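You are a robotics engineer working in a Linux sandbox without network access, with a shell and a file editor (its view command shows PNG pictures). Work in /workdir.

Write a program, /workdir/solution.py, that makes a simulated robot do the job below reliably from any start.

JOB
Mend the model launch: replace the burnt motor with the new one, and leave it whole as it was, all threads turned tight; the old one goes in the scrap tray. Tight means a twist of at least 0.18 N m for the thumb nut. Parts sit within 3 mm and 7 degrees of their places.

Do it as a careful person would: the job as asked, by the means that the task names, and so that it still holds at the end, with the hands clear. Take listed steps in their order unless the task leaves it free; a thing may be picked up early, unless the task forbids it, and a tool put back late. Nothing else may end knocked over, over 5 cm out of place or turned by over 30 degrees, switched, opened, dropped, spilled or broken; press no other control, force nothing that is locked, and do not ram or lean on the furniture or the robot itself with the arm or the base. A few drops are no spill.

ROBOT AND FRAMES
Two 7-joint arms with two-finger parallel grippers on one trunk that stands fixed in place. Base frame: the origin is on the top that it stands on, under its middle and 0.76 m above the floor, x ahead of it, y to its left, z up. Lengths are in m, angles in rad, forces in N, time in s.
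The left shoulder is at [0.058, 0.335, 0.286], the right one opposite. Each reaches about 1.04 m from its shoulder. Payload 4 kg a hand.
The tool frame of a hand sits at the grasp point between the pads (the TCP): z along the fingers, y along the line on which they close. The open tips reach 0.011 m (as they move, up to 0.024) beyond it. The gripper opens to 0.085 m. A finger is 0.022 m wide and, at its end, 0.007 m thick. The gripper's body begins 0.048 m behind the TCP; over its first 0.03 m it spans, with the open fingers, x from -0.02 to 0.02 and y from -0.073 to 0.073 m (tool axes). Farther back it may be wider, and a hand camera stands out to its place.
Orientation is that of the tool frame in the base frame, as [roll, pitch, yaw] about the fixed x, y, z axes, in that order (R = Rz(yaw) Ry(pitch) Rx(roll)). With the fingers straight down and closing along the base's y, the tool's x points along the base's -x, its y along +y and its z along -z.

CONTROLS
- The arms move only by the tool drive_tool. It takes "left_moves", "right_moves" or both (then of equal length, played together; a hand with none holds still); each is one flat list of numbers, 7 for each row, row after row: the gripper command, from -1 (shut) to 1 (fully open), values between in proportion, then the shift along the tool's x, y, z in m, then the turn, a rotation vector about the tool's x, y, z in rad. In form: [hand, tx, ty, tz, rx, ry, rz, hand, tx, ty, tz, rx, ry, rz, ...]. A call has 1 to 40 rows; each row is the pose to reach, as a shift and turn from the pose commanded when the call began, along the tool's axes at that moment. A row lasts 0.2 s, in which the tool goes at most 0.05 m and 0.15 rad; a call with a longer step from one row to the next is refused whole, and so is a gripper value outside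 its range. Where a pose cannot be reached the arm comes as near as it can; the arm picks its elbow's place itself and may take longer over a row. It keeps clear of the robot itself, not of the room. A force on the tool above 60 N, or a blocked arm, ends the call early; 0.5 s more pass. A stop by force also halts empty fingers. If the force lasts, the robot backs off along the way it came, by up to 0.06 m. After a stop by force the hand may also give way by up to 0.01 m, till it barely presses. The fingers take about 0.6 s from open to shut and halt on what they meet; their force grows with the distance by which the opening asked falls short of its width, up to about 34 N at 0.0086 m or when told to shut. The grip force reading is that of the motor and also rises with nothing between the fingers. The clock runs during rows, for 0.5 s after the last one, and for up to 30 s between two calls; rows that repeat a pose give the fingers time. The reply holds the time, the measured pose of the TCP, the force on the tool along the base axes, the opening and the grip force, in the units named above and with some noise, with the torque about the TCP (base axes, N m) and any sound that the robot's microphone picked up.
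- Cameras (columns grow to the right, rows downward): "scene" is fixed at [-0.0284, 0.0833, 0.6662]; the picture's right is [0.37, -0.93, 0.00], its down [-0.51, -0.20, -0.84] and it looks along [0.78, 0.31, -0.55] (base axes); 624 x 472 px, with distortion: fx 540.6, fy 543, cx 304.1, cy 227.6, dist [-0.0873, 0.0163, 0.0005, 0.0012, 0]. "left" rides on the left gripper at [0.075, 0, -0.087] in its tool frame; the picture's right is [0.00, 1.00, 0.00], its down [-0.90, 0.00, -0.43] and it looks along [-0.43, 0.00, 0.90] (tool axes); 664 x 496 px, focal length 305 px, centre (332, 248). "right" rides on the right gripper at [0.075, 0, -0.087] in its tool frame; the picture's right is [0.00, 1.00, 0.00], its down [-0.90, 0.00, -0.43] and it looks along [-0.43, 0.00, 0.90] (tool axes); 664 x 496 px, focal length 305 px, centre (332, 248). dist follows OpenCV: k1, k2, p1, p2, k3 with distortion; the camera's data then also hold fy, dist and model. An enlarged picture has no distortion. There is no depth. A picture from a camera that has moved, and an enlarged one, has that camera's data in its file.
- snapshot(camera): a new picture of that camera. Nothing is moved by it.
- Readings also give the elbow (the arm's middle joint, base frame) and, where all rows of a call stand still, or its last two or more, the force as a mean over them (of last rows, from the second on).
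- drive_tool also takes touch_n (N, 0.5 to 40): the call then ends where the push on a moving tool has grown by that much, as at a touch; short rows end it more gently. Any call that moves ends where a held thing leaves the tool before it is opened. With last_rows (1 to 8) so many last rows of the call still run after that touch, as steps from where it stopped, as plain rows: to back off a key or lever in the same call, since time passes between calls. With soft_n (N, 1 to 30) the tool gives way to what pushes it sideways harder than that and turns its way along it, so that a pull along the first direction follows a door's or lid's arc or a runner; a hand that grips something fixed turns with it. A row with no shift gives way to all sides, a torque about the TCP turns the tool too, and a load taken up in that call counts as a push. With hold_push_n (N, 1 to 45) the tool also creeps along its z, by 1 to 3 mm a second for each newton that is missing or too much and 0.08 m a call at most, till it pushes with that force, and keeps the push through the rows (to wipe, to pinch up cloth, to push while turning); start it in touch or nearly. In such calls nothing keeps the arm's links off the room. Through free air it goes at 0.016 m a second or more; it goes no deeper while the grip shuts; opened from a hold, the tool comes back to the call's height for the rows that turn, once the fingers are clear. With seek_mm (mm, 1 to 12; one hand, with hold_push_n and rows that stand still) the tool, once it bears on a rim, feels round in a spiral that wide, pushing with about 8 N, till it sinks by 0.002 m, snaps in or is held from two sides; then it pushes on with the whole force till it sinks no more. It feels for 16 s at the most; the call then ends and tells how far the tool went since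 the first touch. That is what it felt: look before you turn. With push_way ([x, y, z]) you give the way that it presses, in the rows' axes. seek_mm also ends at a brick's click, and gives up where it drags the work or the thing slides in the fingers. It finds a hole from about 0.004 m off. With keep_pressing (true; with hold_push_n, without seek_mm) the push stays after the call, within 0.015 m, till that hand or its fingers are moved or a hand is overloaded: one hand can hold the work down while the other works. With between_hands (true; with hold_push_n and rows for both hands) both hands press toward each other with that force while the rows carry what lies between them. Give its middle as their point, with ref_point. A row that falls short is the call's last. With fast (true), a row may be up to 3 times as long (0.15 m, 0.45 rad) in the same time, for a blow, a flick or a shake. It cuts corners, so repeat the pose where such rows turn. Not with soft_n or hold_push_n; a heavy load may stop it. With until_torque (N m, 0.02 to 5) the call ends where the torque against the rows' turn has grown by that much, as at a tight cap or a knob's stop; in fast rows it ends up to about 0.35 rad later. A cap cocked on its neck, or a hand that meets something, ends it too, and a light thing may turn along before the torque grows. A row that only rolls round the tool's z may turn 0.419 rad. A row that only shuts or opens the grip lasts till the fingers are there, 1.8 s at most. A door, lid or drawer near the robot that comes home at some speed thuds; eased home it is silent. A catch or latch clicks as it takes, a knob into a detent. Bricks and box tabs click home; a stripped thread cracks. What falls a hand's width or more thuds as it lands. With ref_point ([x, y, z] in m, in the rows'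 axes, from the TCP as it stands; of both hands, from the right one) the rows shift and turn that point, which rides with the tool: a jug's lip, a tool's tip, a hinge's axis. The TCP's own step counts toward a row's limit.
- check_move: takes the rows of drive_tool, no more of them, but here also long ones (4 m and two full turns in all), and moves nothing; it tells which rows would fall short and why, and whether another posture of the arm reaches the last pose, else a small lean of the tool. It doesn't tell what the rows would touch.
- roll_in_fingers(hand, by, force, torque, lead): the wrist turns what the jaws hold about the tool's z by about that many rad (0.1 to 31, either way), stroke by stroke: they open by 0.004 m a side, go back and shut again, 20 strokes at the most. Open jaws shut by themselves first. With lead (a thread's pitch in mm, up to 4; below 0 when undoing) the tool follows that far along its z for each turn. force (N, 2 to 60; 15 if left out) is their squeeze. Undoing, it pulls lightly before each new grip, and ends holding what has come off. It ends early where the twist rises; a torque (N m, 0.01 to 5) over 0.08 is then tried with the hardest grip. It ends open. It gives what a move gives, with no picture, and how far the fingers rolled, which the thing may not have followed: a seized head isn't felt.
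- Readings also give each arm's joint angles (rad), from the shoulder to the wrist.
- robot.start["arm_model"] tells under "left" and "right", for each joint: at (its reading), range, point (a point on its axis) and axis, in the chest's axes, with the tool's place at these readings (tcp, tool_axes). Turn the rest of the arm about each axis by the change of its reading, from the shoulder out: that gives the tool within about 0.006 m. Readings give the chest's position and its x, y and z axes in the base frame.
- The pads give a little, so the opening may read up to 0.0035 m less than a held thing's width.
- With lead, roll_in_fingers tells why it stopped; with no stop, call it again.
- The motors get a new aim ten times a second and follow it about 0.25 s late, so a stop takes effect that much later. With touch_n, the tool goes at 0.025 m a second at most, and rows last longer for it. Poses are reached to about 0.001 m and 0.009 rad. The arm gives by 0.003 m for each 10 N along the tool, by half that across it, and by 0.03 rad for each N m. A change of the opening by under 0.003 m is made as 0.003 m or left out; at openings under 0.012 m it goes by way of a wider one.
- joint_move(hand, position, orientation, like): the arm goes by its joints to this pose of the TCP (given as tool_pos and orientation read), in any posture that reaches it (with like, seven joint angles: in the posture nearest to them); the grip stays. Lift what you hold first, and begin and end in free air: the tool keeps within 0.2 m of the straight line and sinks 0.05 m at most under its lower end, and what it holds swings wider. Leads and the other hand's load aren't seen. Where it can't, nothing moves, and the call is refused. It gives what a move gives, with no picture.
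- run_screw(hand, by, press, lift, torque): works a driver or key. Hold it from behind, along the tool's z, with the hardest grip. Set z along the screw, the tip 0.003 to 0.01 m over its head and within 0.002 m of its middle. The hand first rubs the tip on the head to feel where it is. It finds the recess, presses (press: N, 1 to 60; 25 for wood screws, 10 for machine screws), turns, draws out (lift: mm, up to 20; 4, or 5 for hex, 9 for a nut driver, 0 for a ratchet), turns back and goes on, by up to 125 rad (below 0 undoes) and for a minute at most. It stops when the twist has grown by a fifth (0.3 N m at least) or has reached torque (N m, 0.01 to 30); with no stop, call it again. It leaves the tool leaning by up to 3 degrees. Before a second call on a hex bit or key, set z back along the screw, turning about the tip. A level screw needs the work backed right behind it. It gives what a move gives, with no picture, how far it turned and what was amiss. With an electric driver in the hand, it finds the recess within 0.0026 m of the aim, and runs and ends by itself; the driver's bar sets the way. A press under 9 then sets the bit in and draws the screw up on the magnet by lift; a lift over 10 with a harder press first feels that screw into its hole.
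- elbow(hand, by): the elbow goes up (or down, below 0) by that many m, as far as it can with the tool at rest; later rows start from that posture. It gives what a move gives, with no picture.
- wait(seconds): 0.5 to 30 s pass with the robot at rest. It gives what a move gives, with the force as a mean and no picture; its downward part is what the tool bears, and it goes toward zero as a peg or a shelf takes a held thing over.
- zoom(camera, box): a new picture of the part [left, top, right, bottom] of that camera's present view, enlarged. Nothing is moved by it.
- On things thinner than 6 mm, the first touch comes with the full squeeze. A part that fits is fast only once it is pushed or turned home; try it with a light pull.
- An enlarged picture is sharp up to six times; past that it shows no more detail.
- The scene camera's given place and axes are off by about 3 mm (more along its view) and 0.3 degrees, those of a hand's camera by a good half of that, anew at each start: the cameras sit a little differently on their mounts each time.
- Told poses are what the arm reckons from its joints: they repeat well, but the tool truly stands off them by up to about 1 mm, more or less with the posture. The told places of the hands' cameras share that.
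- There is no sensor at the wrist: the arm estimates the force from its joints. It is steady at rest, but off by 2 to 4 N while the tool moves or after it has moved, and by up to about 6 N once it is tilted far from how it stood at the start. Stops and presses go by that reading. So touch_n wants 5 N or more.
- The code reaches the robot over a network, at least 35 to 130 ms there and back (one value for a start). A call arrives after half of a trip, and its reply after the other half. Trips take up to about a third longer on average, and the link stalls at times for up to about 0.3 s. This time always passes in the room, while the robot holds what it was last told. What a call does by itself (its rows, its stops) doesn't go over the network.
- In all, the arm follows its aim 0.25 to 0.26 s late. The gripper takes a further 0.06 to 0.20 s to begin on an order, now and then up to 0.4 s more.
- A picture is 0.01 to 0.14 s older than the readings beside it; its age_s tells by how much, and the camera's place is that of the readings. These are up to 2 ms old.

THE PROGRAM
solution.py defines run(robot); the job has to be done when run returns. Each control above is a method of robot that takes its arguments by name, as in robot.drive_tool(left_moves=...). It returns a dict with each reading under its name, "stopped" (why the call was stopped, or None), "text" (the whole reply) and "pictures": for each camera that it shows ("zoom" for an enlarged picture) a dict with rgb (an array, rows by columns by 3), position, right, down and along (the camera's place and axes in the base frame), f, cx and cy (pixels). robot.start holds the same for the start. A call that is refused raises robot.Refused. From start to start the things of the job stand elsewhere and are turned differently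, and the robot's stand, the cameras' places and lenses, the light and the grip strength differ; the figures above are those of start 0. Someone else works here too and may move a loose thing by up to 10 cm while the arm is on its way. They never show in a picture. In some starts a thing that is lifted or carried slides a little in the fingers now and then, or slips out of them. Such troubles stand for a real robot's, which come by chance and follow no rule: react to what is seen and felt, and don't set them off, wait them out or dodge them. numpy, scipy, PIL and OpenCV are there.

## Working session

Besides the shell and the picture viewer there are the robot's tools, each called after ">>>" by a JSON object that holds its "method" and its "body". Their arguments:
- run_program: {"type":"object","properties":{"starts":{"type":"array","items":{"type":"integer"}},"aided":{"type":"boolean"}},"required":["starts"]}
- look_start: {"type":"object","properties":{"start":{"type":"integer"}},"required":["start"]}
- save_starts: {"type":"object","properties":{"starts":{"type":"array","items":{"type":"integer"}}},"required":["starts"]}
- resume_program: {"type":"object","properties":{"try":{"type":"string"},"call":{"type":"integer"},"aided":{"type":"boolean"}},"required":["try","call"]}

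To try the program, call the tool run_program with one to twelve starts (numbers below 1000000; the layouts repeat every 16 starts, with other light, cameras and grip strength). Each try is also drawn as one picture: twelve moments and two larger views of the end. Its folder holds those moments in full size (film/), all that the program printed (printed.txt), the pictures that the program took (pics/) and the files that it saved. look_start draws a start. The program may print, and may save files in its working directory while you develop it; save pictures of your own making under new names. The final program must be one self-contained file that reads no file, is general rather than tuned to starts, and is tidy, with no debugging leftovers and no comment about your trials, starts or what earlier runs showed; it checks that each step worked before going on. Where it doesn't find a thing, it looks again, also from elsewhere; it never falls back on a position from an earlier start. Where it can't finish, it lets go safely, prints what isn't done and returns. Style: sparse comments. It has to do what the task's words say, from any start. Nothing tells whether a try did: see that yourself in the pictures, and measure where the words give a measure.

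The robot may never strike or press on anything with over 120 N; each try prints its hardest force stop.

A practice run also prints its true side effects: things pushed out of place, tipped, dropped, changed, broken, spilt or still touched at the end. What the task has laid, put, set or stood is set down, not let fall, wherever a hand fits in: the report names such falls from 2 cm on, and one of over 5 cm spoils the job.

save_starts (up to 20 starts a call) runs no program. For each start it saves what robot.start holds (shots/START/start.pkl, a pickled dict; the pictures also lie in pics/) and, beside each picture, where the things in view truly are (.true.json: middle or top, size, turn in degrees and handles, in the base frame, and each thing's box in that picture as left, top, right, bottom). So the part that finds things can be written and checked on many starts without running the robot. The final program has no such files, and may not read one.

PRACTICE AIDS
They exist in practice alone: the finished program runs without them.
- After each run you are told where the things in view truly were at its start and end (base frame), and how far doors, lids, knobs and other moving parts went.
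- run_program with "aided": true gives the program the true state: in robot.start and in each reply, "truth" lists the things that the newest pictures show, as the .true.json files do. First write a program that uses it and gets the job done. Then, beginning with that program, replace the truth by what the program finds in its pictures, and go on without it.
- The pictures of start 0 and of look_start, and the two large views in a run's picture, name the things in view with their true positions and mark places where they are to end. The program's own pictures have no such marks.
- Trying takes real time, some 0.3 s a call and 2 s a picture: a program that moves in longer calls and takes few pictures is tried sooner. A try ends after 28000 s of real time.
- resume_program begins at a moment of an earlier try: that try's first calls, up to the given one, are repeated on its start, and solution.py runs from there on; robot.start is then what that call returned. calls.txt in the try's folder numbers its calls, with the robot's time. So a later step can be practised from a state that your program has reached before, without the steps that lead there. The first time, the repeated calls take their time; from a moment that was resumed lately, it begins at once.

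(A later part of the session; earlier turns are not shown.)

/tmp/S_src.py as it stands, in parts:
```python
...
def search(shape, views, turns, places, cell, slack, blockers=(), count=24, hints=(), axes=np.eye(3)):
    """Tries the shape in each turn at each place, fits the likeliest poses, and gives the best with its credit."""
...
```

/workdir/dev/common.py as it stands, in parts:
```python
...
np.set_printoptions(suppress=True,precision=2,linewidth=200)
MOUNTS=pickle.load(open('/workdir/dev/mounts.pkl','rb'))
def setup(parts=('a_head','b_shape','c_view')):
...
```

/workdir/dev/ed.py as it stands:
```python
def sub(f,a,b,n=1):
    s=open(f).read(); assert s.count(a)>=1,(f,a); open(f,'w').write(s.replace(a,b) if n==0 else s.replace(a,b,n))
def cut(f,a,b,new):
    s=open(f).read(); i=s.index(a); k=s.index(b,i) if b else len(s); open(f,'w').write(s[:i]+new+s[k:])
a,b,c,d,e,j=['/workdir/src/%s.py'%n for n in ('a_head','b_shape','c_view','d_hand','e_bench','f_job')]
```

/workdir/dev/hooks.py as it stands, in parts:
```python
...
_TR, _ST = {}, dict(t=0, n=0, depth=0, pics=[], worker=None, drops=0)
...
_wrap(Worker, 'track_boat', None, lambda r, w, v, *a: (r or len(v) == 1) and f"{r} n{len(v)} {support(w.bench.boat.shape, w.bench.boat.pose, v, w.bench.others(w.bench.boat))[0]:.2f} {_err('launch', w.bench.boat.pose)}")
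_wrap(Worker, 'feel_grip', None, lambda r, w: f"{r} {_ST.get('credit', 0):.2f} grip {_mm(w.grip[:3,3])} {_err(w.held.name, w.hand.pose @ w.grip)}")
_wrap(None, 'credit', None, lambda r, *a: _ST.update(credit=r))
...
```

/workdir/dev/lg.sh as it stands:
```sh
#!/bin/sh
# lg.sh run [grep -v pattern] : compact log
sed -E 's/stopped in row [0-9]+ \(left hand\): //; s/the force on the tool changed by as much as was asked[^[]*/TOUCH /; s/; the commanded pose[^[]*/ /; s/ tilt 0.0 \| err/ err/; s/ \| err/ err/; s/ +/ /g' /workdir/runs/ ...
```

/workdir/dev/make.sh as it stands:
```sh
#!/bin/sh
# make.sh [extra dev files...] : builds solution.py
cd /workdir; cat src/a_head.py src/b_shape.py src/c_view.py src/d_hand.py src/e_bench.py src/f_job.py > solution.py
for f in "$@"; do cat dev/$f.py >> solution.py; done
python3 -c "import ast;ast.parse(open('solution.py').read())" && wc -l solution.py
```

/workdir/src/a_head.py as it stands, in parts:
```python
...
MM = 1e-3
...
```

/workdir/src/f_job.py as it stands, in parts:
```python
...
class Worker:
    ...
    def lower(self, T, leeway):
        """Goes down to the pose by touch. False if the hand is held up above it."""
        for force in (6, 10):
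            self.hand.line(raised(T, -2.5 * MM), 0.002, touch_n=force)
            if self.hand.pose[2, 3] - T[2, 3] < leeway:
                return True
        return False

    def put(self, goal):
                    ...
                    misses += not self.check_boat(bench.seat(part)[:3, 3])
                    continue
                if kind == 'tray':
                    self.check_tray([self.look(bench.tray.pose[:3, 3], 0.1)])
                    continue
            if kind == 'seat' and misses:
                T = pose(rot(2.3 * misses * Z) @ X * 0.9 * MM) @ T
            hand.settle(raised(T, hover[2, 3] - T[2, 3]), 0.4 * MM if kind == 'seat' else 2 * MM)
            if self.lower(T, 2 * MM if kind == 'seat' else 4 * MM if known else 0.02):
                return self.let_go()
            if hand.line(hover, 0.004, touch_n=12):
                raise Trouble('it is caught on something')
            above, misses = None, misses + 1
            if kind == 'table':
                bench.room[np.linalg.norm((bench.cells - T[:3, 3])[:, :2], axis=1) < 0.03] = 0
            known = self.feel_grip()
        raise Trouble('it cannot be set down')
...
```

>>> {"method": "resume_program", "body": {"try": "018_start129", "call": 166, "aided": true}}

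```text
start 129: the program ran to its end; ended at 496 s after 70 calls; force stops 0; side effects: none; picture: runs/023_start129/film.png
truly, at the start (base frame, m): launch hull middle [0.724, 0.462, 0.03], turned -17.0 degrees; new motor middle [0.608, 0.294, -0.008], turned 66.0 degrees; motor clamp middle [0.714, 0.465, 0.062], turned -17.0 degrees; thumb nut middle [0.709, 0.466, 0.075], turned -17.0 degrees; burnt motor middle [0.751, 0.454, 0.045], turned -17.0 degrees; scrap tray top [0.834, 0.275, -0.016], turned 12.0 degrees
truly, at the end (base frame, m): launch hull middle [0.731, 0.465, 0.03], turned -21.0 degrees; new motor middle [0.608, 0.294, -0.008], turned 66.0 degrees; motor clamp middle [0.693, 0.316, -0.01], turned -21.0 degrees; thumb nut middle [0.676, 0.393, -0.007], turned 117.0 degrees; burnt motor middle [0.757, 0.455, 0.046], turned -22.0 degrees; scrap tray top [0.834, 0.275, -0.016], turned 12.0 degrees; scrap tray middle [0.834, 0.275, -0.006], turned 12.0 degrees; green plug middle [0.994, 0.26, -0.014], turned -180.0 degrees; green lead middle [0.994, 0.443, -0.018]; launch leaflet middle [0.753, 0.753, 0.113], turned -5.0 degrees
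CRASH KeyError('stop')
Traceback (most recent call last): / KeyError: 'stop'
```

>>> {"method": "resume_program", "body": {"try": "018_start132", "call": 127, "aided": true}}

```text
start 132: the program ran to its end; ended at 388 s after 55 calls; force stops 0; side effects: none; picture: runs/024_start132/film.png
truly, at the start (base frame, m): launch hull middle [0.74, 0.482, 0.03], turned -2.0 degrees; new motor middle [0.615, 0.358, -0.008], turned 112.0 degrees; motor clamp middle [0.729, 0.482, 0.062], turned -2.0 degrees; thumb nut middle [0.724, 0.482, 0.075], turned -2.0 degrees; burnt motor middle [0.767, 0.481, 0.045], turned -2.0 degrees; scrap tray top [0.761, 0.316, -0.016], turned -63.0 degrees
truly, at the end (base frame, m): launch hull middle [0.74, 0.482, 0.03], turned -2.0 degrees; new motor middle [0.615, 0.358, -0.008], turned 112.0 degrees; motor clamp middle [0.635, 0.286, -0.015], turned 14.0 degrees; thumb nut middle [0.68, 0.356, -0.007], turned -42.0 degrees; burnt motor middle [0.768, 0.481, 0.046], turned -1.0 degrees; scrap tray top [0.762, 0.313, -0.016], turned -62.0 degrees; scrap tray middle [0.762, 0.313, -0.006], turned -62.0 degrees; green plug middle [0.994, 0.26, -0.014], turned -180.0 degrees; green lead middle [0.994, 0.443, -0.018]; launch leaflet middle [0.734, 0.736, 0.113], turned -1.0 degrees
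CRASH KeyError('stop')
Traceback (most recent call last): / KeyError: 'stop'
```

>>> {"method": "resume_program", "body": {"try": "018_start142", "call": 277, "aided": true}}

```text
start 142: the program ran to its end; ended at 1358 s after 240 calls; force stops 0; side effects: none; picture: runs/025_start142/film.png
truly, at the start (base frame, m): launch hull middle [0.73, 0.502, 0.03], turned -5.0 degrees; new motor middle [0.569, 0.276, -0.008], turned -27.0 degrees; motor clamp middle [0.719, 0.503, 0.062], turned -5.0 degrees; thumb nut middle [0.714, 0.503, 0.075], turned -5.0 degrees; burnt motor middle [0.758, 0.5, 0.045], turned -5.0 degrees; scrap tray top [0.897, 0.333, -0.016], turned -155.0 degrees
truly, at the end (base frame, m): launch hull middle [0.726, 0.501, 0.03], turned -4.0 degrees; new motor middle [0.754, 0.499, 0.046], turned -3.0 degrees; motor clamp middle [0.701, 0.467, 0.036], turned -7.0 degrees; thumb nut middle [0.756, 0.37, -0.007], turned -109.0 degrees; burnt motor middle [0.906, 0.334, -0.001], turned 25.0 degrees; scrap tray top [0.897, 0.333, -0.016], turned -155.0 degrees; launch leaflet middle [0.742, 0.728, 0.113], turned 2.0 degrees; scrap tray middle [0.897, 0.333, -0.006], turned -155.0 degrees; green lead middle [0.994, 0.443, -0.018]; green plug middle [0.994, 0.626, -0.014], turned 0.0 degrees; green plug middle [0.994, 0.26, -0.014], turned -180.0 degrees
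Could not find the launch, the tray and the new motor: the new motor is not to be seen / Could not find the launch, the tray and the new motor: the new motor is not to be seen / Not done: find the launch, the tray and the new motor; take off the thumb nut; take off the clamp; put the burnt motor in the scrap tray; see that not
```

```bash
cd /workdir; for r in 023_start129 024_start132 025_start142; do echo == $r; dev/lg.sh $r 170 | grep -v track_boat | awk '/bring motor clamp/{p=1} p' | grep -v "^ *File\|^ *[~^]\|^ *try\|^ *step\|^ *if\|^ *return\|^ *self\|^ *(" | head -60; done
```

```text
== 023_start129
 407.3 #27 bring motor clamp -> table ========
 407.3 #27 locate motor clamp
 414.2 #31 spot -> 0.34 at (706.4 449.6 71.8) yaw -10.3 tilt 87.1 err (20.4 7.6 35.8) tyaw -22.0 ttilt 90 
 427.9 #37 spot -> 0.73 at (685.8 442.0 35.2) yaw -22.2 tilt 90.0 err (-0.2 0.0 -0.8) tyaw -22.0 ttilt 90 
 427.9 #37 drag motor clamp
 427.9 #37 dragging -> (691.1 445.2 69.2) lean 0 wrist [ 66. -31.] (37.4 -14.3 0.0) gap 6.5 
 448.5 #43 STOP drive_tool TOUCH [0.6919, 0.4453, 0.0695] [0.2, -0.5, 0.9] [-0.216, 1.018, -0.086, 0.977, 0.082, 1.154, 0.504] 
 451.9 #44 STOP drive_tool None [0.7288, 0.4325, 0.0691] [-3.5, 0.3, 5.4] [-0.178, 1.114, -0.079, 0.763, 0.077, 1.267, 0.485] left joints allow a turn about the tool's z 
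 453.4 #45 locate motor clamp
 459.3 #50 spot -> 0.81 at (722.5 428.6 34.9) yaw -22.2 tilt 90.5 err (0.5 -0.4 -1.1) tyaw -22.0 ttilt 90 
 459.3 #50 pick motor clamp (723.9 434.0 53.0) lean 17 wrist [89. 58.] width 81 open 85 gap 1.7
 478.4 #59 close_on -> width 80.4 grip (-0.3 0.0 21.3) credit 0.64 
 479.8 #60 put table
 479.8 #61 feel_grip -> True 0.12 grip (-0.7 -0.0 20.8) at (723.7 432.4 48.7) yaw -21.6 tilt 91.9 err (-0.3 0.4 -1.3) tyaw -22.0 ttilt 90 
 487.7 #64 lower -> True aim (693.0 321.3 8.4) lean 15 wrist [68. 63.] off (1.5 0.9 1.0) 
 490.8 #66 locate motor clamp
 496.2 #70 spot -> 0.97 at (693.2 315.8 -11.0) yaw -21.4 tilt 90.1 err (0.2 -0.2 -1.0) tyaw -21.0 ttilt 90 
Traceback (most recent call last):
KeyError: 'stop'
 496.2 #70 END
== 024_start132
 312.8 #22 bring motor clamp -> table ========
 312.8 #22 locate motor clamp
 320.5 #26 spot -> 0.63 at (714.5 449.4 29.0) yaw -4.0 tilt 6.0 err (-0.5 0.4 -2.0) tyaw -4.0 ttilt 0 
 320.5 #26 drag motor clamp
 320.5 #26 dragging -> (709.7 449.2 57.9) lean 0 wrist [ 68. -101.] (40.0 -1.0 0.0) gap 3.4 
 345.9 #32 STOP drive_tool TOUCH [0.7101, 0.4493, 0.0591] [-0.3, -0.6, 0.4] [-0.255, 1.08, -0.197, 0.887, 0.19, 1.183, 1.684] 
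 349.3 #33 STOP drive_tool None [0.7496, 0.4492, 0.059] [-2.3, 0.1, 5.3] [-0.22, 1.206, -0.192, 0.599, 0.187, 1.34, 1.703] left joints allow a turn about the tool's z of:
 350.9 #34 locate motor clamp
 357.8 #40 spot -> 0.94 at (754.1 448.8 28.6) yaw -3.8 tilt 1.6 err (-0.9 0.8 -2.4) tyaw -4.0 ttilt 0 
 357.8 #40 pick motor clamp (754.2 448.3 40.4) lean 5 wrist [ 76. -100.] width 80 open 85 gap 0.6
 370.1 #45 close_on -> width 80.0 grip (1.8 0.0 16.3) credit 0.95 
 371.7 #46 put table
 371.7 #47 feel_grip -> True 0.55 grip (0.5 0.0 16.3) at (754.0 448.6 39.7) yaw -4.1 tilt 1.4 err (-0.0 1.6 -2.3) tyaw -4.0 ttilt 1 
 379.5 #49 lower -> True aim (633.8 286.9 -0.1) lean 4 wrist [ 52. -67.] off (0.8 -0.0 -0.4) 
 382.1 #51 locate motor clamp
 387.7 #55 spot -> 1.07 at (634.5 286.7 -17.6) yaw 13.8 tilt 179.9 err (-0.5 0.7 -2.6) tyaw 14.0 ttilt 0 
Traceback (most recent call last):
KeyError: 'stop'
 387.7 #55 END
== 025_start142
```

```bash
cd /workdir; python3 - <<'E'
import glob,re,collections
R=collections.defaultdict(list)
for f in sorted(glob.glob('runs/01[678]_*/log.txt')):
    part=None
    for l in open(f):
        if m:=re.search(r'bring (.*) -> ',l): part=m[1]
        if m:=re.search(r'lower -> (\w+) aim \((\S+) (\S+) (\S+)\).*off \((\S+) (\S+) (\S+)\)',l):
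            k='seat' if float(m[4])>40 else 'tray' if part=='burnt motor' else 'table'
            R[part if k=='seat' else '',k].append(float(m[7]))
for k,v in R.items(): print(k,sorted(v))
E
```

```text
('', 'table') [-2.4, -1.3, -1.3, -0.6, -0.5, -0.4, -0.4, -0.3, -0.3, -0.3, -0.2, -0.2, -0.1, -0.1, -0.1, -0.1, 0.0, -0.0, 0.0, -0.0, -0.0, -0.0, -0.0, -0.0, -0.0, 0.0, 0.0, 0.1, 0.1, 0.1, 0.1, 0.1, 0.1, 0.1, 0.1, 0.1, 0.1, 0.1, 0.1, 0.2, 0.2, 0.2, 0.2, 0.2, 0.2, 0.2, 0.2, 0.2, 0.2, 0.2, 0.3, 0.3, 0.3, 0.3, 0.3, 0.3, 0.3, 0.4, 0.4, 0.4, 0.4, 0.4, 0.5, 0.5, 0.5, 0.5, 0.5, 0.5, 0.5, 0.6, 0.7, 0.8, 0.8, 0.8, 0.8, 0.9, 0.9, 0.9, 0.9, 0.9, 0.9, 1.0, 1.0, 1.0, 1.0, 1.0, 1.0, 1.0, 1.0, 1.0, 1.0, 1.0, 1.0, 1.1, 1.1, 1.1, 1.1, 1.1, 1.1, 1.1, 1.1, 1.1, 1.1, 1.2, 1.2, 1.2, 1.2, 1.3, 1.3, 1.3, 1.3, 1.3, 1.4, 1.5, 1.7, 1.7, 1.7, 1.7, 1.7, 1.7, 1.7, 1.7, 1.7, 1.7, 1.7, 1.7, 1.7, 1.7, 1.8, 1.8, 1.8, 1.8, 1.8, 1.8, 1.8, 1.8, 1.8, 1.9, 1.9, 1.9, 1.9, 1.9, 1.9, 2.0, 2.0, 2.2, 2.3, 2.3, 3.0, 3.0, 3.0, 3.2]
('', 'tray') [-0.4, -0.3, -0.3, -0.0, 0.2, 0.2, 0.2, 0.4, 0.4, 0.6, 0.6, 0.6, 0.6, 0.7, 0.7, 0.8, 0.9, 0.9, 1.2, 1.3, 1.3, 1.3, 1.4, 2.1, 3.8, 3.9, 4.1, 4.4]
('new motor', 'seat') [0.3, 0.4, 0.6, 0.6, 0.6, 0.7, 0.9, 1.0, 1.0, 1.2, 1.2, 1.2, 1.4, 1.4, 1.5, 1.6, 1.7, 1.7, 1.7, 2.1, 8.1, 8.2, 8.6, 9.8, 9.8, 9.9]
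('motor clamp', 'seat') [-0.1, -0.1, 0.0, 0.0, 0.0, 0.1, 0.1, 0.2, 0.2, 0.2, 0.3, 0.3, 0.3, 0.4, 0.4, 0.4, 0.5, 0.6, 0.6, 0.9, 1.0]
('thumb nut', 'seat') [-1.6, -0.8, -0.3, -0.3, -0.3, -0.2, -0.1, -0.1, -0.0, -0.0, 0.1, 0.1, 0.2, 0.2, 0.3, 0.3, 0.5, 1.9]
```

```bash
cd /workdir; for f in runs/01[678]_*/log.txt; do awk -v f=$f '/bring /{p=($0~/new motor -> seat/)} p&&/feel_grip/{g=$0} p&&/lower ->/{ if ($0 ~ /\) lean/ ) {split($0,a,"off"); n=split(g,b,"grip "); if ($0 !~ / [0-9]\.[0-9]\) lean| 1[0-9]\.[0-9]\) lean/) print substr(f,6,12), b[3], "OFF" a[2]}}' $f; done | sed -E 's/at \([^)]*\)//; s/ +/ /g' | cut -c1-150
```

```text
016_start112 (-0.5 0.0 15.8) yaw -16.4 tilt 0.2 | err (-0.2 0.4 2.1) tyaw -16.0 ttilt 1 OFF (0.8 -0.1 0.6) 
016_start113 (0.9 0.0 15.6) yaw -16.4 tilt 0.3 | err (0.7 -0.9 1.1) tyaw -16.0 ttilt 1 OFF (0.6 0.1 0.6) 
016_start114 (0.1 0.0 14.7) yaw 1.6 tilt 0.3 | err (0.8 0.2 1.0) tyaw 1.0 ttilt 1 OFF (0.4 0.3 1.2) 
016_start115 (0.0 -0.0 15.9) yaw -7.1 tilt 2.7 | err (0.3 -0.5 1.2) tyaw -7.0 ttilt 2 OFF (0.8 -0.3 1.2) 
016_start116 (1.1 0.0 15.2) yaw -1.5 tilt 2.0 | err (0.5 -0.5 0.3) tyaw -2.0 ttilt 1 OFF (1.4 0.3 1.7) 
016_start117 (0.8 0.0 16.1) yaw -3.5 tilt 0.0 | err (0.5 -0.5 0.5) tyaw -4.0 ttilt 1 OFF (0.7 0.2 0.4) 
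017_start118 (1.4 0.0 16.2) yaw 15.4 tilt 0.2 | err (0.5 0.5 0.9) tyaw 15.0 ttilt 1 OFF (-0.5 0.0 8.6) 
017_start118 (1.4 0.0 16.3) yaw 15.4 tilt 0.0 | err (0.2 -0.1 0.6) tyaw 15.0 ttilt 1 OFF (0.2 -0.7 8.2) 
017_start118 (1.4 0.0 16.2) yaw 15.8 tilt 0.4 | err (0.2 0.8 0.9) tyaw 16.0 ttilt 1 OFF (0.1 -0.4 8.1) 
017_start118 (1.4 0.0 16.2) yaw 15.8 tilt 0.2 | err (0.7 0.3 -0.0) tyaw 16.0 ttilt 1 OFF (0.7 -0.3 1.4) 
017_start119 (0.5 -0.0 17.0) yaw 3.5 tilt 0.6 | err (-0.0 0.5 0.6) tyaw 3.0 ttilt 1 OFF (0.5 0.3 1.7) 
017_start121 (1.7 0.0 15.7) yaw -5.7 tilt 179.8 | err (0.1 0.3 1.1) tyaw -6.0 ttilt 1 OFF (0.7 0.1 1.7) 
017_start122 (-0.0 -0.0 16.2) yaw -20.1 tilt 0.2 | err (0.1 -0.1 0.6) tyaw -20.0 ttilt 1 OFF (0.5 -0.4 0.6) 
017_start124 (0.8 0.0 16.3) yaw -4.0 tilt 0.4 | err (-0.0 0.6 0.2) tyaw -4.0 ttilt 1 OFF (0.2 0.5 1.6) 
017_start125 (-0.2 0.0 15.5) yaw 5.9 tilt 0.4 | err (0.1 0.3 -0.9) tyaw 6.0 ttilt 1 OFF (0.6 -0.0 2.1) 
017_start125 (-0.3 0.0 15.5) yaw 6.1 tilt 0.5 | err (0.3 0.5 0.7) tyaw 6.0 ttilt 2 OFF (0.8 -0.1 0.9) 
017_start126 (0.6 0.0 16.1) yaw -5.0 tilt 0.2 | err (0.1 0.4 0.8) tyaw -5.0 ttilt 1 OFF (0.6 0.3 0.3) 
017_start127 (0.4 -0.0 15.0) yaw -12.2 tilt 0.0 | err (0.7 0.5 2.0) tyaw -12.0 ttilt 1 OFF (1.2 -0.2 1.5) 
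018_start128 (-0.2 0.0 17.7) yaw -16.6 tilt 1.1 | err (0.5 0.2 1.6) tyaw -16.0 ttilt 179 OFF (0.8 0.2 1.2) 
018_start131 (0.5 0.0 15.4) yaw -7.1 tilt 0.1 | err (0.8 -0.7 0.3) tyaw -7.0 ttilt 179 OFF (0.1 0.3 1.0) 
018_start133 (1.0 0.1 15.5) yaw -3.6 tilt 0.1 | err (0.6 -0.1 0.8) tyaw -4.0 ttilt 179 OFF (0.6 0.5 1.4) 
018_start134 (1.3 -0.0 15.0) yaw 15.8 tilt 0.2 | err (0.4 0.6 0.3) tyaw 16.0 ttilt 1 OFF (-0.3 0.7 9.9) 
018_start134 (1.4 -0.0 14.8) yaw 16.3 tilt 0.3 | err (0.8 -0.3 0.5) tyaw 16.0 ttilt 1 OFF (-0.7 0.2 9.8) 
018_start134 (1.4 -0.0 14.8) yaw 15.9 tilt 0.4 | err (0.2 0.3 1.0) tyaw 16.0 ttilt 1 OFF (-0.2 0.2 9.8) 
018_start134 (1.4 -0.0 14.8) yaw 16.4 tilt 0.4 | err (0.6 -0.2 0.5) tyaw 16.0 ttilt 1 OFF (0.4 -0.6 1.0) 
018_start139 (0.8 -0.1 19.4) yaw 6.7 tilt 0.4 | err (1.1 -0.2 1.1) tyaw 6.0 ttilt 1 OFF (0.9 0.0 0.7) 
```

```bash
cd /workdir && python3 - <<'E'
import sys; sys.path.insert(0,'/workdir/dev')
from ed import *
sub(j,"self.lower(T, 2 * MM if kind == 'seat' else 4 * MM if known else 0.02)","self.lower(T, 2.7 * MM if kind == 'seat' else 6 * MM if known else 0.02)")
h='/workdir/dev/hooks.py'
sub(h,"""lambda r, w: f"{r} {_ST.get('credit', 0):.2f} grip""","""lambda r, w: f"{r} grip""")
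E
dev/make.sh hooks drill
```

```text
1774 solution.py
```

>>> {"method": "run_program", "body": {"starts": [144,145,146,147,148,149,150,151,152,153,154,155], "aided": true}}

```text
start 144: the program ran to its end; ended at 1572 s after 750 calls; force stops 0; side effects: none; picture: runs/026_start144/film.png
truly, at the start (base frame, m): launch hull middle [0.737, 0.475, 0.03], turned -17.0 degrees; new motor middle [0.61, 0.272, -0.008], turned -23.0 degrees; motor clamp middle [0.726, 0.478, 0.062], turned -17.0 degrees; thumb nut middle [0.721, 0.48, 0.075], turned -17.0 degrees; burnt motor middle [0.763, 0.467, 0.045], turned -17.0 degrees; scrap tray top [0.853, 0.286, -0.016], turned -4.0 degrees; launch leaflet middle [0.758, 0.703, 0.113], turned 0.0 degrees
truly, at the end (base frame, m): launch hull middle [0.737, 0.476, 0.03], turned -17.0 degrees; new motor middle [0.764, 0.468, 0.045], turned -17.0 degrees; motor clamp middle [0.727, 0.478, 0.062], turned -17.0 degrees; thumb nut middle [0.722, 0.48, 0.075], turned 115.0 degrees; burnt motor middle [0.861, 0.287, -0.004], turned -1.0 degrees; scrap tray top [0.853, 0.286, -0.016], turned -4.0 degrees; launch leaflet middle [0.758, 0.703, 0.113], turned 0.0 degrees
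thumb nut: drill / thumb nut: the fingers missed it / thumb nut: the fingers missed it / thumb nut: the fingers missed it / thumb nut: the fingers missed it / thumb nut: the fingers missed it / motor clamp: drill / burnt motor: drill / new motor: the part slipped out of the fingers / motor clamp: the part slipped out of the fingers / thumb nut: drill / thumb nut: drill / thumb nut: the part slipped out of the fingers / thumb nut: the part slipped out of the fingers / The launch is mended.

start 145: the program ran to its end; ended at 1198 s after 609 calls; force stops 1, the hardest at 60 N; side effects: none; picture: runs/026_start145/film.png
truly, at the start (base frame, m): launch hull middle [0.724, 0.462, 0.03], turned -17.0 degrees; new motor middle [0.608, 0.294, -0.008], turned 66.0 degrees; motor clamp middle [0.714, 0.465, 0.062], turned -17.0 degrees; thumb nut middle [0.709, 0.466, 0.075], turned -17.0 degrees; burnt motor middle [0.751, 0.454, 0.045], turned -17.0 degrees; scrap tray top [0.834, 0.275, -0.016], turned 12.0 degrees
truly, at the end (base frame, m): launch hull middle [0.724, 0.462, 0.03], turned -17.0 degrees; new motor middle [0.75, 0.454, 0.045], turned -17.0 degrees; motor clamp middle [0.713, 0.465, 0.062], turned -17.0 degrees; thumb nut middle [0.708, 0.466, 0.075], turned 19.0 degrees; burnt motor middle [0.843, 0.275, -0.004], turned -2.0 degrees; scrap tray top [0.834, 0.275, -0.016], turned 12.0 degrees
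thumb nut: drill / motor clamp: drill / motor clamp: stopped in row 1 (left hand): the force on the tool passed its limit at 60 N (the readings are from after the stop); the commanded pose i / new motor: drill / new motor: something is in the way of the fingers / new motor: something is in the way of the fingers / motor clamp: drill / thumb nut: drill / thumb nut: drill / The launch is mended.

start 146: the program ran to its end; ended at 1280 s after 606 calls; force stops 0; side effects: none; picture: runs/026_start146/film.png
truly, at the start (base frame, m): launch hull middle [0.751, 0.453, 0.03], turned 2.0 degrees; new motor middle [0.628, 0.283, -0.008], turned 114.0 degrees; motor clamp middle [0.74, 0.453, 0.062], turned 2.0 degrees; thumb nut middle [0.735, 0.453, 0.075], turned 2.0 degrees; burnt motor middle [0.779, 0.454, 0.045], turned 2.0 degrees; scrap tray top [0.891, 0.291, -0.016], turned -27.0 degrees; launch leaflet middle [0.744, 0.725, 0.113], turned 8.0 degrees
truly, at the end (base frame, m): launch hull middle [0.751, 0.453, 0.03], turned 2.0 degrees; new motor middle [0.779, 0.454, 0.045], turned 2.0 degrees; motor clamp middle [0.74, 0.452, 0.062], turned 2.0 degrees; thumb nut middle [0.735, 0.452, 0.075], turned 165.0 degrees; burnt motor middle [0.898, 0.284, -0.004], turned -44.0 degrees; scrap tray top [0.892, 0.29, -0.016], turned -26.0 degrees; launch leaflet middle [0.744, 0.725, 0.113], turned 8.0 degrees
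thumb nut: drill / thumb nut: drill / burnt motor: drill / burnt motor: the part slipped out of the fingers / new motor: it is caught on something / new motor: drill / motor clamp: drill / thumb nut: the part slipped out of the fingers / thumb nut: drill / thumb nut: the part slipped out of the fingers / The launch is mended.

start 147: the program ran to its end; ended at 875 s after 398 calls; force stops 0; side effects: none; picture: runs/026_start147/film.png
truly, at the start (base frame, m): launch hull middle [0.701, 0.458, 0.03], turned -7.0 degrees; new motor middle [0.689, 0.306, -0.008], turned -126.0 degrees; motor clamp middle [0.69, 0.459, 0.062], turned -7.0 degrees; thumb nut middle [0.685, 0.46, 0.075], turned -7.0 degrees; burnt motor middle [0.729, 0.454, 0.045], turned -7.0 degrees; scrap tray top [0.836, 0.274, -0.016], turned -10.0 degrees
truly, at the end (base frame, m): launch hull middle [0.701, 0.458, 0.03], turned -7.0 degrees; new motor middle [0.729, 0.454, 0.045], turned -7.0 degrees; motor clamp middle [0.691, 0.459, 0.062], turned -7.0 degrees; thumb nut middle [0.686, 0.46, 0.075], turned 69.0 degrees; burnt motor middle [0.84, 0.263, -0.004], turned -59.0 degrees; scrap tray top [0.834, 0.271, -0.016], turned -9.0 degrees
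thumb nut: drill / motor clamp: drill / burnt motor: drill / new motor: drill / motor clamp: drill / thumb nut: drill / The launch is mended.

start 148: the program ran to its end; ended at 981 s after 495 calls; force stops 0; side effects: none; picture: runs/026_start148/film.png
truly, at the start (base frame, m): launch hull middle [0.74, 0.482, 0.03], turned -2.0 degrees; new motor middle [0.615, 0.357, -0.008], turned 112.0 degrees; motor clamp middle [0.729, 0.482, 0.062], turned -2.0 degrees; thumb nut middle [0.724, 0.482, 0.075], turned -2.0 degrees; burnt motor middle [0.768, 0.481, 0.045], turned -2.0 degrees; scrap tray top [0.761, 0.315, -0.016], turned -63.0 degrees
truly, at the end (base frame, m): launch hull middle [0.74, 0.482, 0.03], turned -2.0 degrees; new motor middle [0.767, 0.481, 0.045], turned -2.0 degrees; motor clamp middle [0.729, 0.481, 0.062], turned -2.0 degrees; thumb nut middle [0.724, 0.482, 0.075], turned 44.0 degrees; burnt motor middle [0.768, 0.315, -0.004], turned -2.0 degrees; scrap tray top [0.761, 0.315, -0.016], turned -63.0 degrees
thumb nut: drill / new motor: drill / motor clamp: drill / thumb nut: drill / thumb nut: drill / thumb nut: something is in the way of the hand / The launch is mended.

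start 149: the program ran to its end; ended at 1072 s after 525 calls; force stops 0; side effects: none; picture: runs/026_start149/film.png
truly, at the start (base frame, m): launch hull middle [0.731, 0.474, 0.03], turned -4.0 degrees; new motor middle [0.619, 0.332, -0.008], turned -64.0 degrees; motor clamp middle [0.72, 0.475, 0.062], turned -4.0 degrees; thumb nut middle [0.715, 0.475, 0.075], turned -4.0 degrees; burnt motor middle [0.759, 0.472, 0.045], turned -4.0 degrees; scrap tray top [0.747, 0.331, -0.016], turned -178.0 degrees; launch leaflet middle [0.744, 0.757, 0.113], turned -1.0 degrees
truly, at the end (base frame, m): launch hull middle [0.732, 0.474, 0.03], turned -4.0 degrees; new motor middle [0.76, 0.473, 0.045], turned -4.0 degrees; motor clamp middle [0.721, 0.475, 0.062], turned -4.0 degrees; thumb nut middle [0.716, 0.475, 0.075], turned -20.0 degrees; burnt motor middle [0.755, 0.328, -0.001], turned -34.0 degrees; scrap tray top [0.747, 0.331, -0.016], turned -178.0 degrees; launch leaflet middle [0.744, 0.757, 0.113], turned -1.0 degrees
thumb nut: drill / thumb nut: drill / motor clamp: the part slipped out of the fingers / burnt motor: drill / new motor: drill / new motor: something is in the way of the fingers / new motor: something is in the way of the fingers / motor clamp: something is in the way of the fingers / motor clamp: drill / thumb nut: drill / thumb nut: drill / The launch is mended.

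start 150: the program ran to its end; ended at 1102 s after 505 calls; force stops 0; side effects: none; picture: runs/026_start150/film.png
truly, at the start (base frame, m): launch hull middle [0.698, 0.459, 0.03], turned 15.0 degrees; new motor middle [0.612, 0.268, -0.008], turned -159.0 degrees; motor clamp middle [0.688, 0.456, 0.062], turned 15.0 degrees; thumb nut middle [0.683, 0.455, 0.075], turned 15.0 degrees; burnt motor middle [0.725, 0.466, 0.045], turned 15.0 degrees; scrap tray top [0.754, 0.281, -0.016], turned -5.0 degrees
truly, at the end (base frame, m): launch hull middle [0.699, 0.455, 0.03], turned 16.0 degrees; new motor middle [0.726, 0.463, 0.045], turned 16.0 degrees; motor clamp middle [0.688, 0.452, 0.062], turned 16.0 degrees; thumb nut middle [0.683, 0.451, 0.075], turned -93.0 degrees; burnt motor middle [0.748, 0.284, -0.004], turned 151.0 degrees; scrap tray top [0.754, 0.281, -0.016], turned -5.0 degrees
thumb nut: drill / motor clamp: drill / burnt motor: the part slipped out of the fingers / burnt motor: drill / new motor: the part slipped out of the fingers / new motor: drill / motor clamp: drill / thumb nut: drill / thumb nut: drill / The launch is mended.

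start 151: the program ran to its end; ended at 1024 s after 515 calls; force stops 0; side effects: none; picture: runs/026_start151/film.png
truly, at the start (base frame, m): launch hull middle [0.736, 0.496, 0.03], turned 3.0 degrees; new motor middle [0.624, 0.276, -0.008], turned -105.0 degrees; motor clamp middle [0.725, 0.495, 0.062], turned 3.0 degrees; thumb nut middle [0.72, 0.495, 0.075], turned 3.0 degrees; burnt motor middle [0.764, 0.497, 0.045], turned 3.0 degrees; scrap tray top [0.799, 0.318, -0.016], turned 141.0 degrees; launch leaflet middle [0.754, 0.755, 0.113], turned -1.0 degrees
truly, at the end (base frame, m): launch hull middle [0.735, 0.488, 0.03], turned 5.0 degrees; new motor middle [0.763, 0.49, 0.045], turned 5.0 degrees; motor clamp middle [0.725, 0.487, 0.062], turned 5.0 degrees; thumb nut middle [0.719, 0.487, 0.075], turned -134.0 degrees; burnt motor middle [0.807, 0.318, -0.004], turned 5.0 degrees; scrap tray top [0.799, 0.318, -0.016], turned 141.0 degrees; launch leaflet middle [0.754, 0.755, 0.113], turned -1.0 degrees
thumb nut: drill / thumb nut: drill / motor clamp: drill / new motor: drill / motor clamp: drill / thumb nut: drill / thumb nut: the part slipped out of the fingers / thumb nut: it is not where it was / The launch is mended.

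start 152: the program ran to its end; ended at 942 s after 438 calls; force stops 0; side effects: none; picture: runs/026_start152/film.png
truly, at the start (base frame, m): launch hull middle [0.74, 0.468, 0.03], turned -7.0 degrees; new motor middle [0.664, 0.3, -0.008], turned 8.0 degrees; motor clamp middle [0.729, 0.47, 0.062], turned -7.0 degrees; thumb nut middle [0.724, 0.47, 0.075], turned -7.0 degrees; burnt motor middle [0.767, 0.465, 0.045], turned -7.0 degrees; scrap tray top [0.821, 0.284, -0.016], turned -155.0 degrees
truly, at the end (base frame, m): launch hull middle [0.74, 0.469, 0.03], turned -7.0 degrees; new motor middle [0.768, 0.465, 0.045], turned -9.0 degrees; motor clamp middle [0.729, 0.47, 0.062], turned -8.0 degrees; thumb nut middle [0.724, 0.471, 0.075], turned -153.0 degrees; burnt motor middle [0.828, 0.283, -0.004], turned -7.0 degrees; scrap tray top [0.821, 0.284, -0.016], turned -155.0 degrees
thumb nut: drill / thumb nut: drill / motor clamp: drill / burnt motor: drill / new motor: drill / motor clamp: drill / The launch is mended.

start 153: the program ran to its end; ended at 999 s after 516 calls; force stops 0; side effects: none; picture: runs/026_start153/film.png
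truly, at the start (base frame, m): launch hull middle [0.735, 0.463, 0.03], turned -5.0 degrees; new motor middle [0.68, 0.295, -0.008], turned -90.0 degrees; motor clamp middle [0.724, 0.464, 0.062], turned -5.0 degrees; thumb nut middle [0.719, 0.464, 0.075], turned -5.0 degrees; burnt motor middle [0.762, 0.46, 0.045], turned -5.0 degrees; scrap tray top [0.858, 0.263, -0.016], turned -3.0 degrees
truly, at the end (base frame, m): launch hull middle [0.734, 0.464, 0.03], turned -6.0 degrees; new motor middle [0.762, 0.462, 0.045], turned -6.0 degrees; motor clamp middle [0.724, 0.466, 0.062], turned -5.0 degrees; thumb nut middle [0.719, 0.465, 0.075], turned 87.0 degrees; burnt motor middle [0.858, 0.256, -0.004], turned -92.0 degrees; scrap tray top [0.857, 0.263, -0.016], turned -2.0 degrees
thumb nut: drill / thumb nut: drill / motor clamp: drill / burnt motor: drill / motor clamp: drill / thumb nut: drill / thumb nut: drill / thumb nut: the pose is out of reach / thumb nut: the part slipped out of the fingers / The launch is mended.

start 154: the program ran to its end; ended at 1270 s after 586 calls; force stops 0; side effects: none; picture: runs/026_start154/film.png
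truly, at the start (base frame, m): launch hull middle [0.726, 0.519, 0.03], turned -21.0 degrees; new motor middle [0.646, 0.313, -0.008], turned 132.0 degrees; motor clamp middle [0.716, 0.522, 0.062], turned -21.0 degrees; thumb nut middle [0.711, 0.524, 0.075], turned -21.0 degrees; burnt motor middle [0.752, 0.509, 0.045], turned -21.0 degrees; scrap tray top [0.83, 0.326, -0.016], turned 9.0 degrees
truly, at the end (base frame, m): launch hull middle [0.726, 0.519, 0.03], turned -21.0 degrees; new motor middle [0.752, 0.509, 0.045], turned -21.0 degrees; motor clamp middle [0.715, 0.523, 0.062], turned -21.0 degrees; thumb nut middle [0.711, 0.525, 0.075], turned -131.0 degrees; burnt motor middle [0.84, 0.325, -0.004], turned -5.0 degrees; scrap tray top [0.83, 0.326, -0.016], turned 9.0 degrees
thumb nut: drill / thumb nut: drill / motor clamp: drill / motor clamp: the part slipped out of the fingers / motor clamp: the pose is out of reach / motor clamp: the part slipped out of the fingers / new motor: drill / new motor: the part slipped out of the fingers / motor clamp: drill / thumb nut: drill / thumb nut: drill / thumb nut: the part slipped out of the fingers / thumb nut: the part slipped out of the fingers / The launch is mended.

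start 155: the program ran to its end; ended at 1245 s after 553 calls; force stops 0; side effects: none; picture: runs/026_start155/film.png
truly, at the start (base frame, m): launch hull middle [0.727, 0.498, 0.03], turned 6.0 degrees; new motor middle [0.861, 0.338, -0.008], turned 107.0 degrees; motor clamp middle [0.716, 0.497, 0.062], turned 6.0 degrees; thumb nut middle [0.711, 0.496, 0.075], turned 6.0 degrees; burnt motor middle [0.755, 0.501, 0.045], turned 6.0 degrees; scrap tray top [0.598, 0.275, -0.016], turned -14.0 degrees
truly, at the end (base frame, m): launch hull middle [0.724, 0.498, 0.03], turned 6.0 degrees; new motor middle [0.752, 0.5, 0.045], turned 6.0 degrees; motor clamp middle [0.714, 0.497, 0.062], turned 6.0 degrees; thumb nut middle [0.708, 0.496, 0.075], turned 100.0 degrees; burnt motor middle [0.592, 0.278, -0.004], turned 141.0 degrees; scrap tray top [0.594, 0.271, -0.016], turned -15.0 degrees
motor clamp: drill / burnt motor: drill / burnt motor: the part slipped out of the fingers / new motor: drill / motor clamp: drill / thumb nut: drill / thumb nut: drill / The launch is mended.
```

```bash
cd /workdir; ctx(){ dev/lg.sh $1 190 | grep -v "track_boat\|TOUCH" | grep -B$3 -A$4 -m${5:-1} "$2"; echo; }; ctx 026_start145 "recover Trouble('stopped\|passed its limit" 6 4; ctx 026_start144 "recover.*missed" 3 22; ctx 026_start153 "recover.*out of reach" 5 3;  ctx 026_start154 "recover.*out of reach" 5 3; ctx 026_start148 "recover.*way of the hand" 4 3
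```

```text
 273.8 #133 DRILL drop motor clamp (-14.0 -24.2 136.4)
motor clamp: drill
 273.8 #133 recover Dropped('drill')
 276.5 #135 locate motor clamp
 288.1 #143 spot -> 0.82 at (703.6 429.6 36.9) yaw -20.5 tilt 90.4 err (-0.4 0.6 0.9) tyaw -21.0 ttilt 90 
 288.1 #143 pick motor clamp (704.3 432.3 56.2) lean 8 wrist [73. 61.] width 81 open 85 gap 1.2
 305.7 #151 STOP drive_tool the force on the tool passed its limit at 60 N (the readings are from after the stop) [0.7072, 0.4321, 0.0672] [0.5, -0.2, 0.1] [-0.19, 1.107, 0.082, 0.791, -0.20
motor clamp: the force on the tool passed its limit at 60 N (the readings are from after the stop) 
 305.7 #151 recover Trouble('the force on the tool passed its limit at 60 N (the readings are from after the stop) 
 309.8 #153 locate motor clamp
 316.1 #158 spot -> 0.81 at (716.2 424.6 37.0) yaw -18.6 tilt 96.2 err (-0.8 -0.4 1.0) tyaw -19.0 ttilt 90 

 239.8 #113 spot -> 0.85 at (709.2 462.4 39.2) yaw 157.1 tilt 179.6 err (-0.8 0.4 -0.3) tyaw 5.0 ttilt 180 
 239.8 #113 pick thumb nut (702.5 450.8 64.4) lean 28 wrist [42. 88.] width 27 open 32 gap 1.2
thumb nut: the fingers missed it
 257.0 #119 recover Trouble('the fingers missed it')
 260.1 #121 locate thumb nut
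 267.8 #126 spot -> 0.73 at (712.2 462.9 38.9) yaw 36.2 tilt 179.4 err (-0.8 -0.2 -0.6) tyaw 7.0 ttilt 180 
 267.8 #126 pick thumb nut (705.6 451.4 63.7) lean 28 wrist [42. 88.] width 27 open 36 gap -0.3
thumb nut: the fingers missed it
 283.8 #135 recover Trouble('the fingers missed it')
 286.9 #137 locate thumb nut
 294.5 #142 spot -> 0.86 at (715.2 461.6 38.6) yaw 35.8 tilt 179.7 err (-0.8 0.6 -0.9) tyaw 6.0 ttilt 180 
 294.5 #142 drag thumb nut
 294.5 #142 dragging -> (715.8 451.7 72.9) lean 8 wrist [ 64. -20.] (38.3 -11.4 0.0) gap 3.5 
 310.2 #147 locate thumb nut
 316.9 #152 spot -> 0.86 at (715.1 461.9 39.0) yaw 35.7 tilt 179.6 err (-0.8 0.8 -0.5) tyaw 6.0 ttilt 180 
 316.9 #152 drag thumb nut
 316.9 #152 dragging -> (709.3 453.9 73.3) lean 8 wrist [ 63. -20.] (38.3 -11.4 0.0) gap 3.3 
 334.0 #155 STOP drive_tool None [0.7481, 0.4428, 0.0612] [-2.2, -1.7, 1.5] [0.049, 1.155, 0.51, 0.763, -0.361, 1.234, 0.562] left joints allow a turn about the tool's z of: [2.793, -3.84]
 335.6 #156 locate thumb nut
 343.0 #161 spot -> 0.39 at (755.4 471.1 77.7) yaw -125.3 tilt 113.2 err (38.7 8.9 36.7) tyaw 10.0 ttilt 180 
 356.5 #167 spot -> 0.80 at (715.3 460.7 39.4) yaw -20.3 tilt 179.5 err (-0.7 0.7 -0.1) tyaw 10.0 ttilt 180 
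 356.5 #167 pick thumb nut (708.5 449.0 64.8) lean 28 wrist [42. 88.] width 27 open 36 gap 0.7
thumb nut: the fingers missed it
 374.4 #173 recover Trouble('the fingers missed it')
 377.5 #175 locate thumb nut
 385.0 #180 spot -> 0.85 at (713.3 463.4 38.7) yaw -29.2 tilt 179.5 err (-0.7 0.4 -0.8) tyaw 1.0 ttilt 180 

 657.0 #356 close_on -> width 24.8 grip (0.9 0.0 17.1) credit 0.89 
 658.4 #357 put seat
 658.4 #358 feel_grip -> True grip (1.0 0.1 16.7) at (577.6 377.1 3.1) yaw -82.9 tilt 88.7 err (0.1 0.6 0.0) tyaw 101.0 ttilt 90 
 662.6 #359 STOP drive_tool None [0.5675, 0.3593, 0.0192] [-0.1, 3.6, -0.2] [0.482, 0.986, 0.853, 2.295, 0.784, -0.911, 3.06] left hand out of reach, approached as far as the arm can: row 11
thumb nut: the pose is out of reach
 662.6 #359 recover Trouble('the pose is out of reach')
 663.6 #360 STOP drive_tool None [0.5673, 0.3594, 0.0165] [-0.4, 1.6, -0.6] [0.48, 0.993, 0.852, 2.293, 0.778, -0.915, 3.061] left hand out of reach, approached as far as the arm can: row 2 
 665.4 #362 STOP drive_tool None [0.5673, 0.3594, 0.0165] [-0.4, 1.6, -0.1] [0.48, 0.993, 0.852, 2.293, 0.778, -0.915, 3.061] left hand out of reach, approached as far as the arm can: row 1 
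 667.2 #364 STOP drive_tool None [0.5673, 0.3594, 0.0165] [-0.4, 1.5, -0.2] [0.48, 0.993, 0.852, 2.293, 0.778, -0.915, 3.061] left hand out of reach, approached as far as the arm can: row 1 

 367.2 #176 locate motor clamp
 373.4 #181 spot -> 0.90 at (718.6 480.3 35.4) yaw -22.9 tilt 90.7 err (0.6 0.3 -0.6) tyaw -23.0 ttilt 90 
 373.4 #181 pick motor clamp (720.6 487.9 50.4) lean 17 wrist [96. 56.] width 81 open 85 gap 1.8
 385.7 #183 STOP drive_tool None [0.7214, 0.4987, 0.0883] [0.8, 0.6, -0.3] [-0.368, 1.433, -0.672, 0.042, 0.415, 1.831, -1.012] left hand out of reach, approached as far as the arm can: row 
motor clamp: the pose is out of reach
 385.7 #183 recover Trouble('the pose is out of reach')
 388.3 #185 locate motor clamp
 393.1 #189 spot -> 0.93 at (718.2 480.5 35.5) yaw -22.7 tilt 90.7 err (0.2 0.5 -0.5) tyaw -23.0 ttilt 90 
 393.1 #189 pick motor clamp (720.0 487.2 53.2) lean 17 wrist [96. 56.] width 81 open 85 gap 1.9

 697.8 #363 locate thumb nut
 707.3 #371 spot -> 0.79 at (716.6 451.5 39.1) yaw -64.0 tilt 52.3 err (-0.1 0.4 -0.4) tyaw -65.0 ttilt 53 
 707.3 #371 pick thumb nut (714.3 441.9 58.8) lean 36 wrist [ 58. -61.] width 26 open 31 gap -0.2
thumb nut: something is in the way of the hand
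 717.1 #374 recover Trouble('something is in the way of the hand')
 719.6 #376 locate thumb nut
 727.3 #381 spot -> 0.85 at (716.8 451.3 38.1) yaw -149.8 tilt 52.2 err (0.1 0.3 -1.4) tyaw -65.0 ttilt 53 
 727.3 #381 pick thumb nut (714.5 444.3 57.3) lean 26 wrist [ 53. 108.] width 26 open 31 gap 1.2
```

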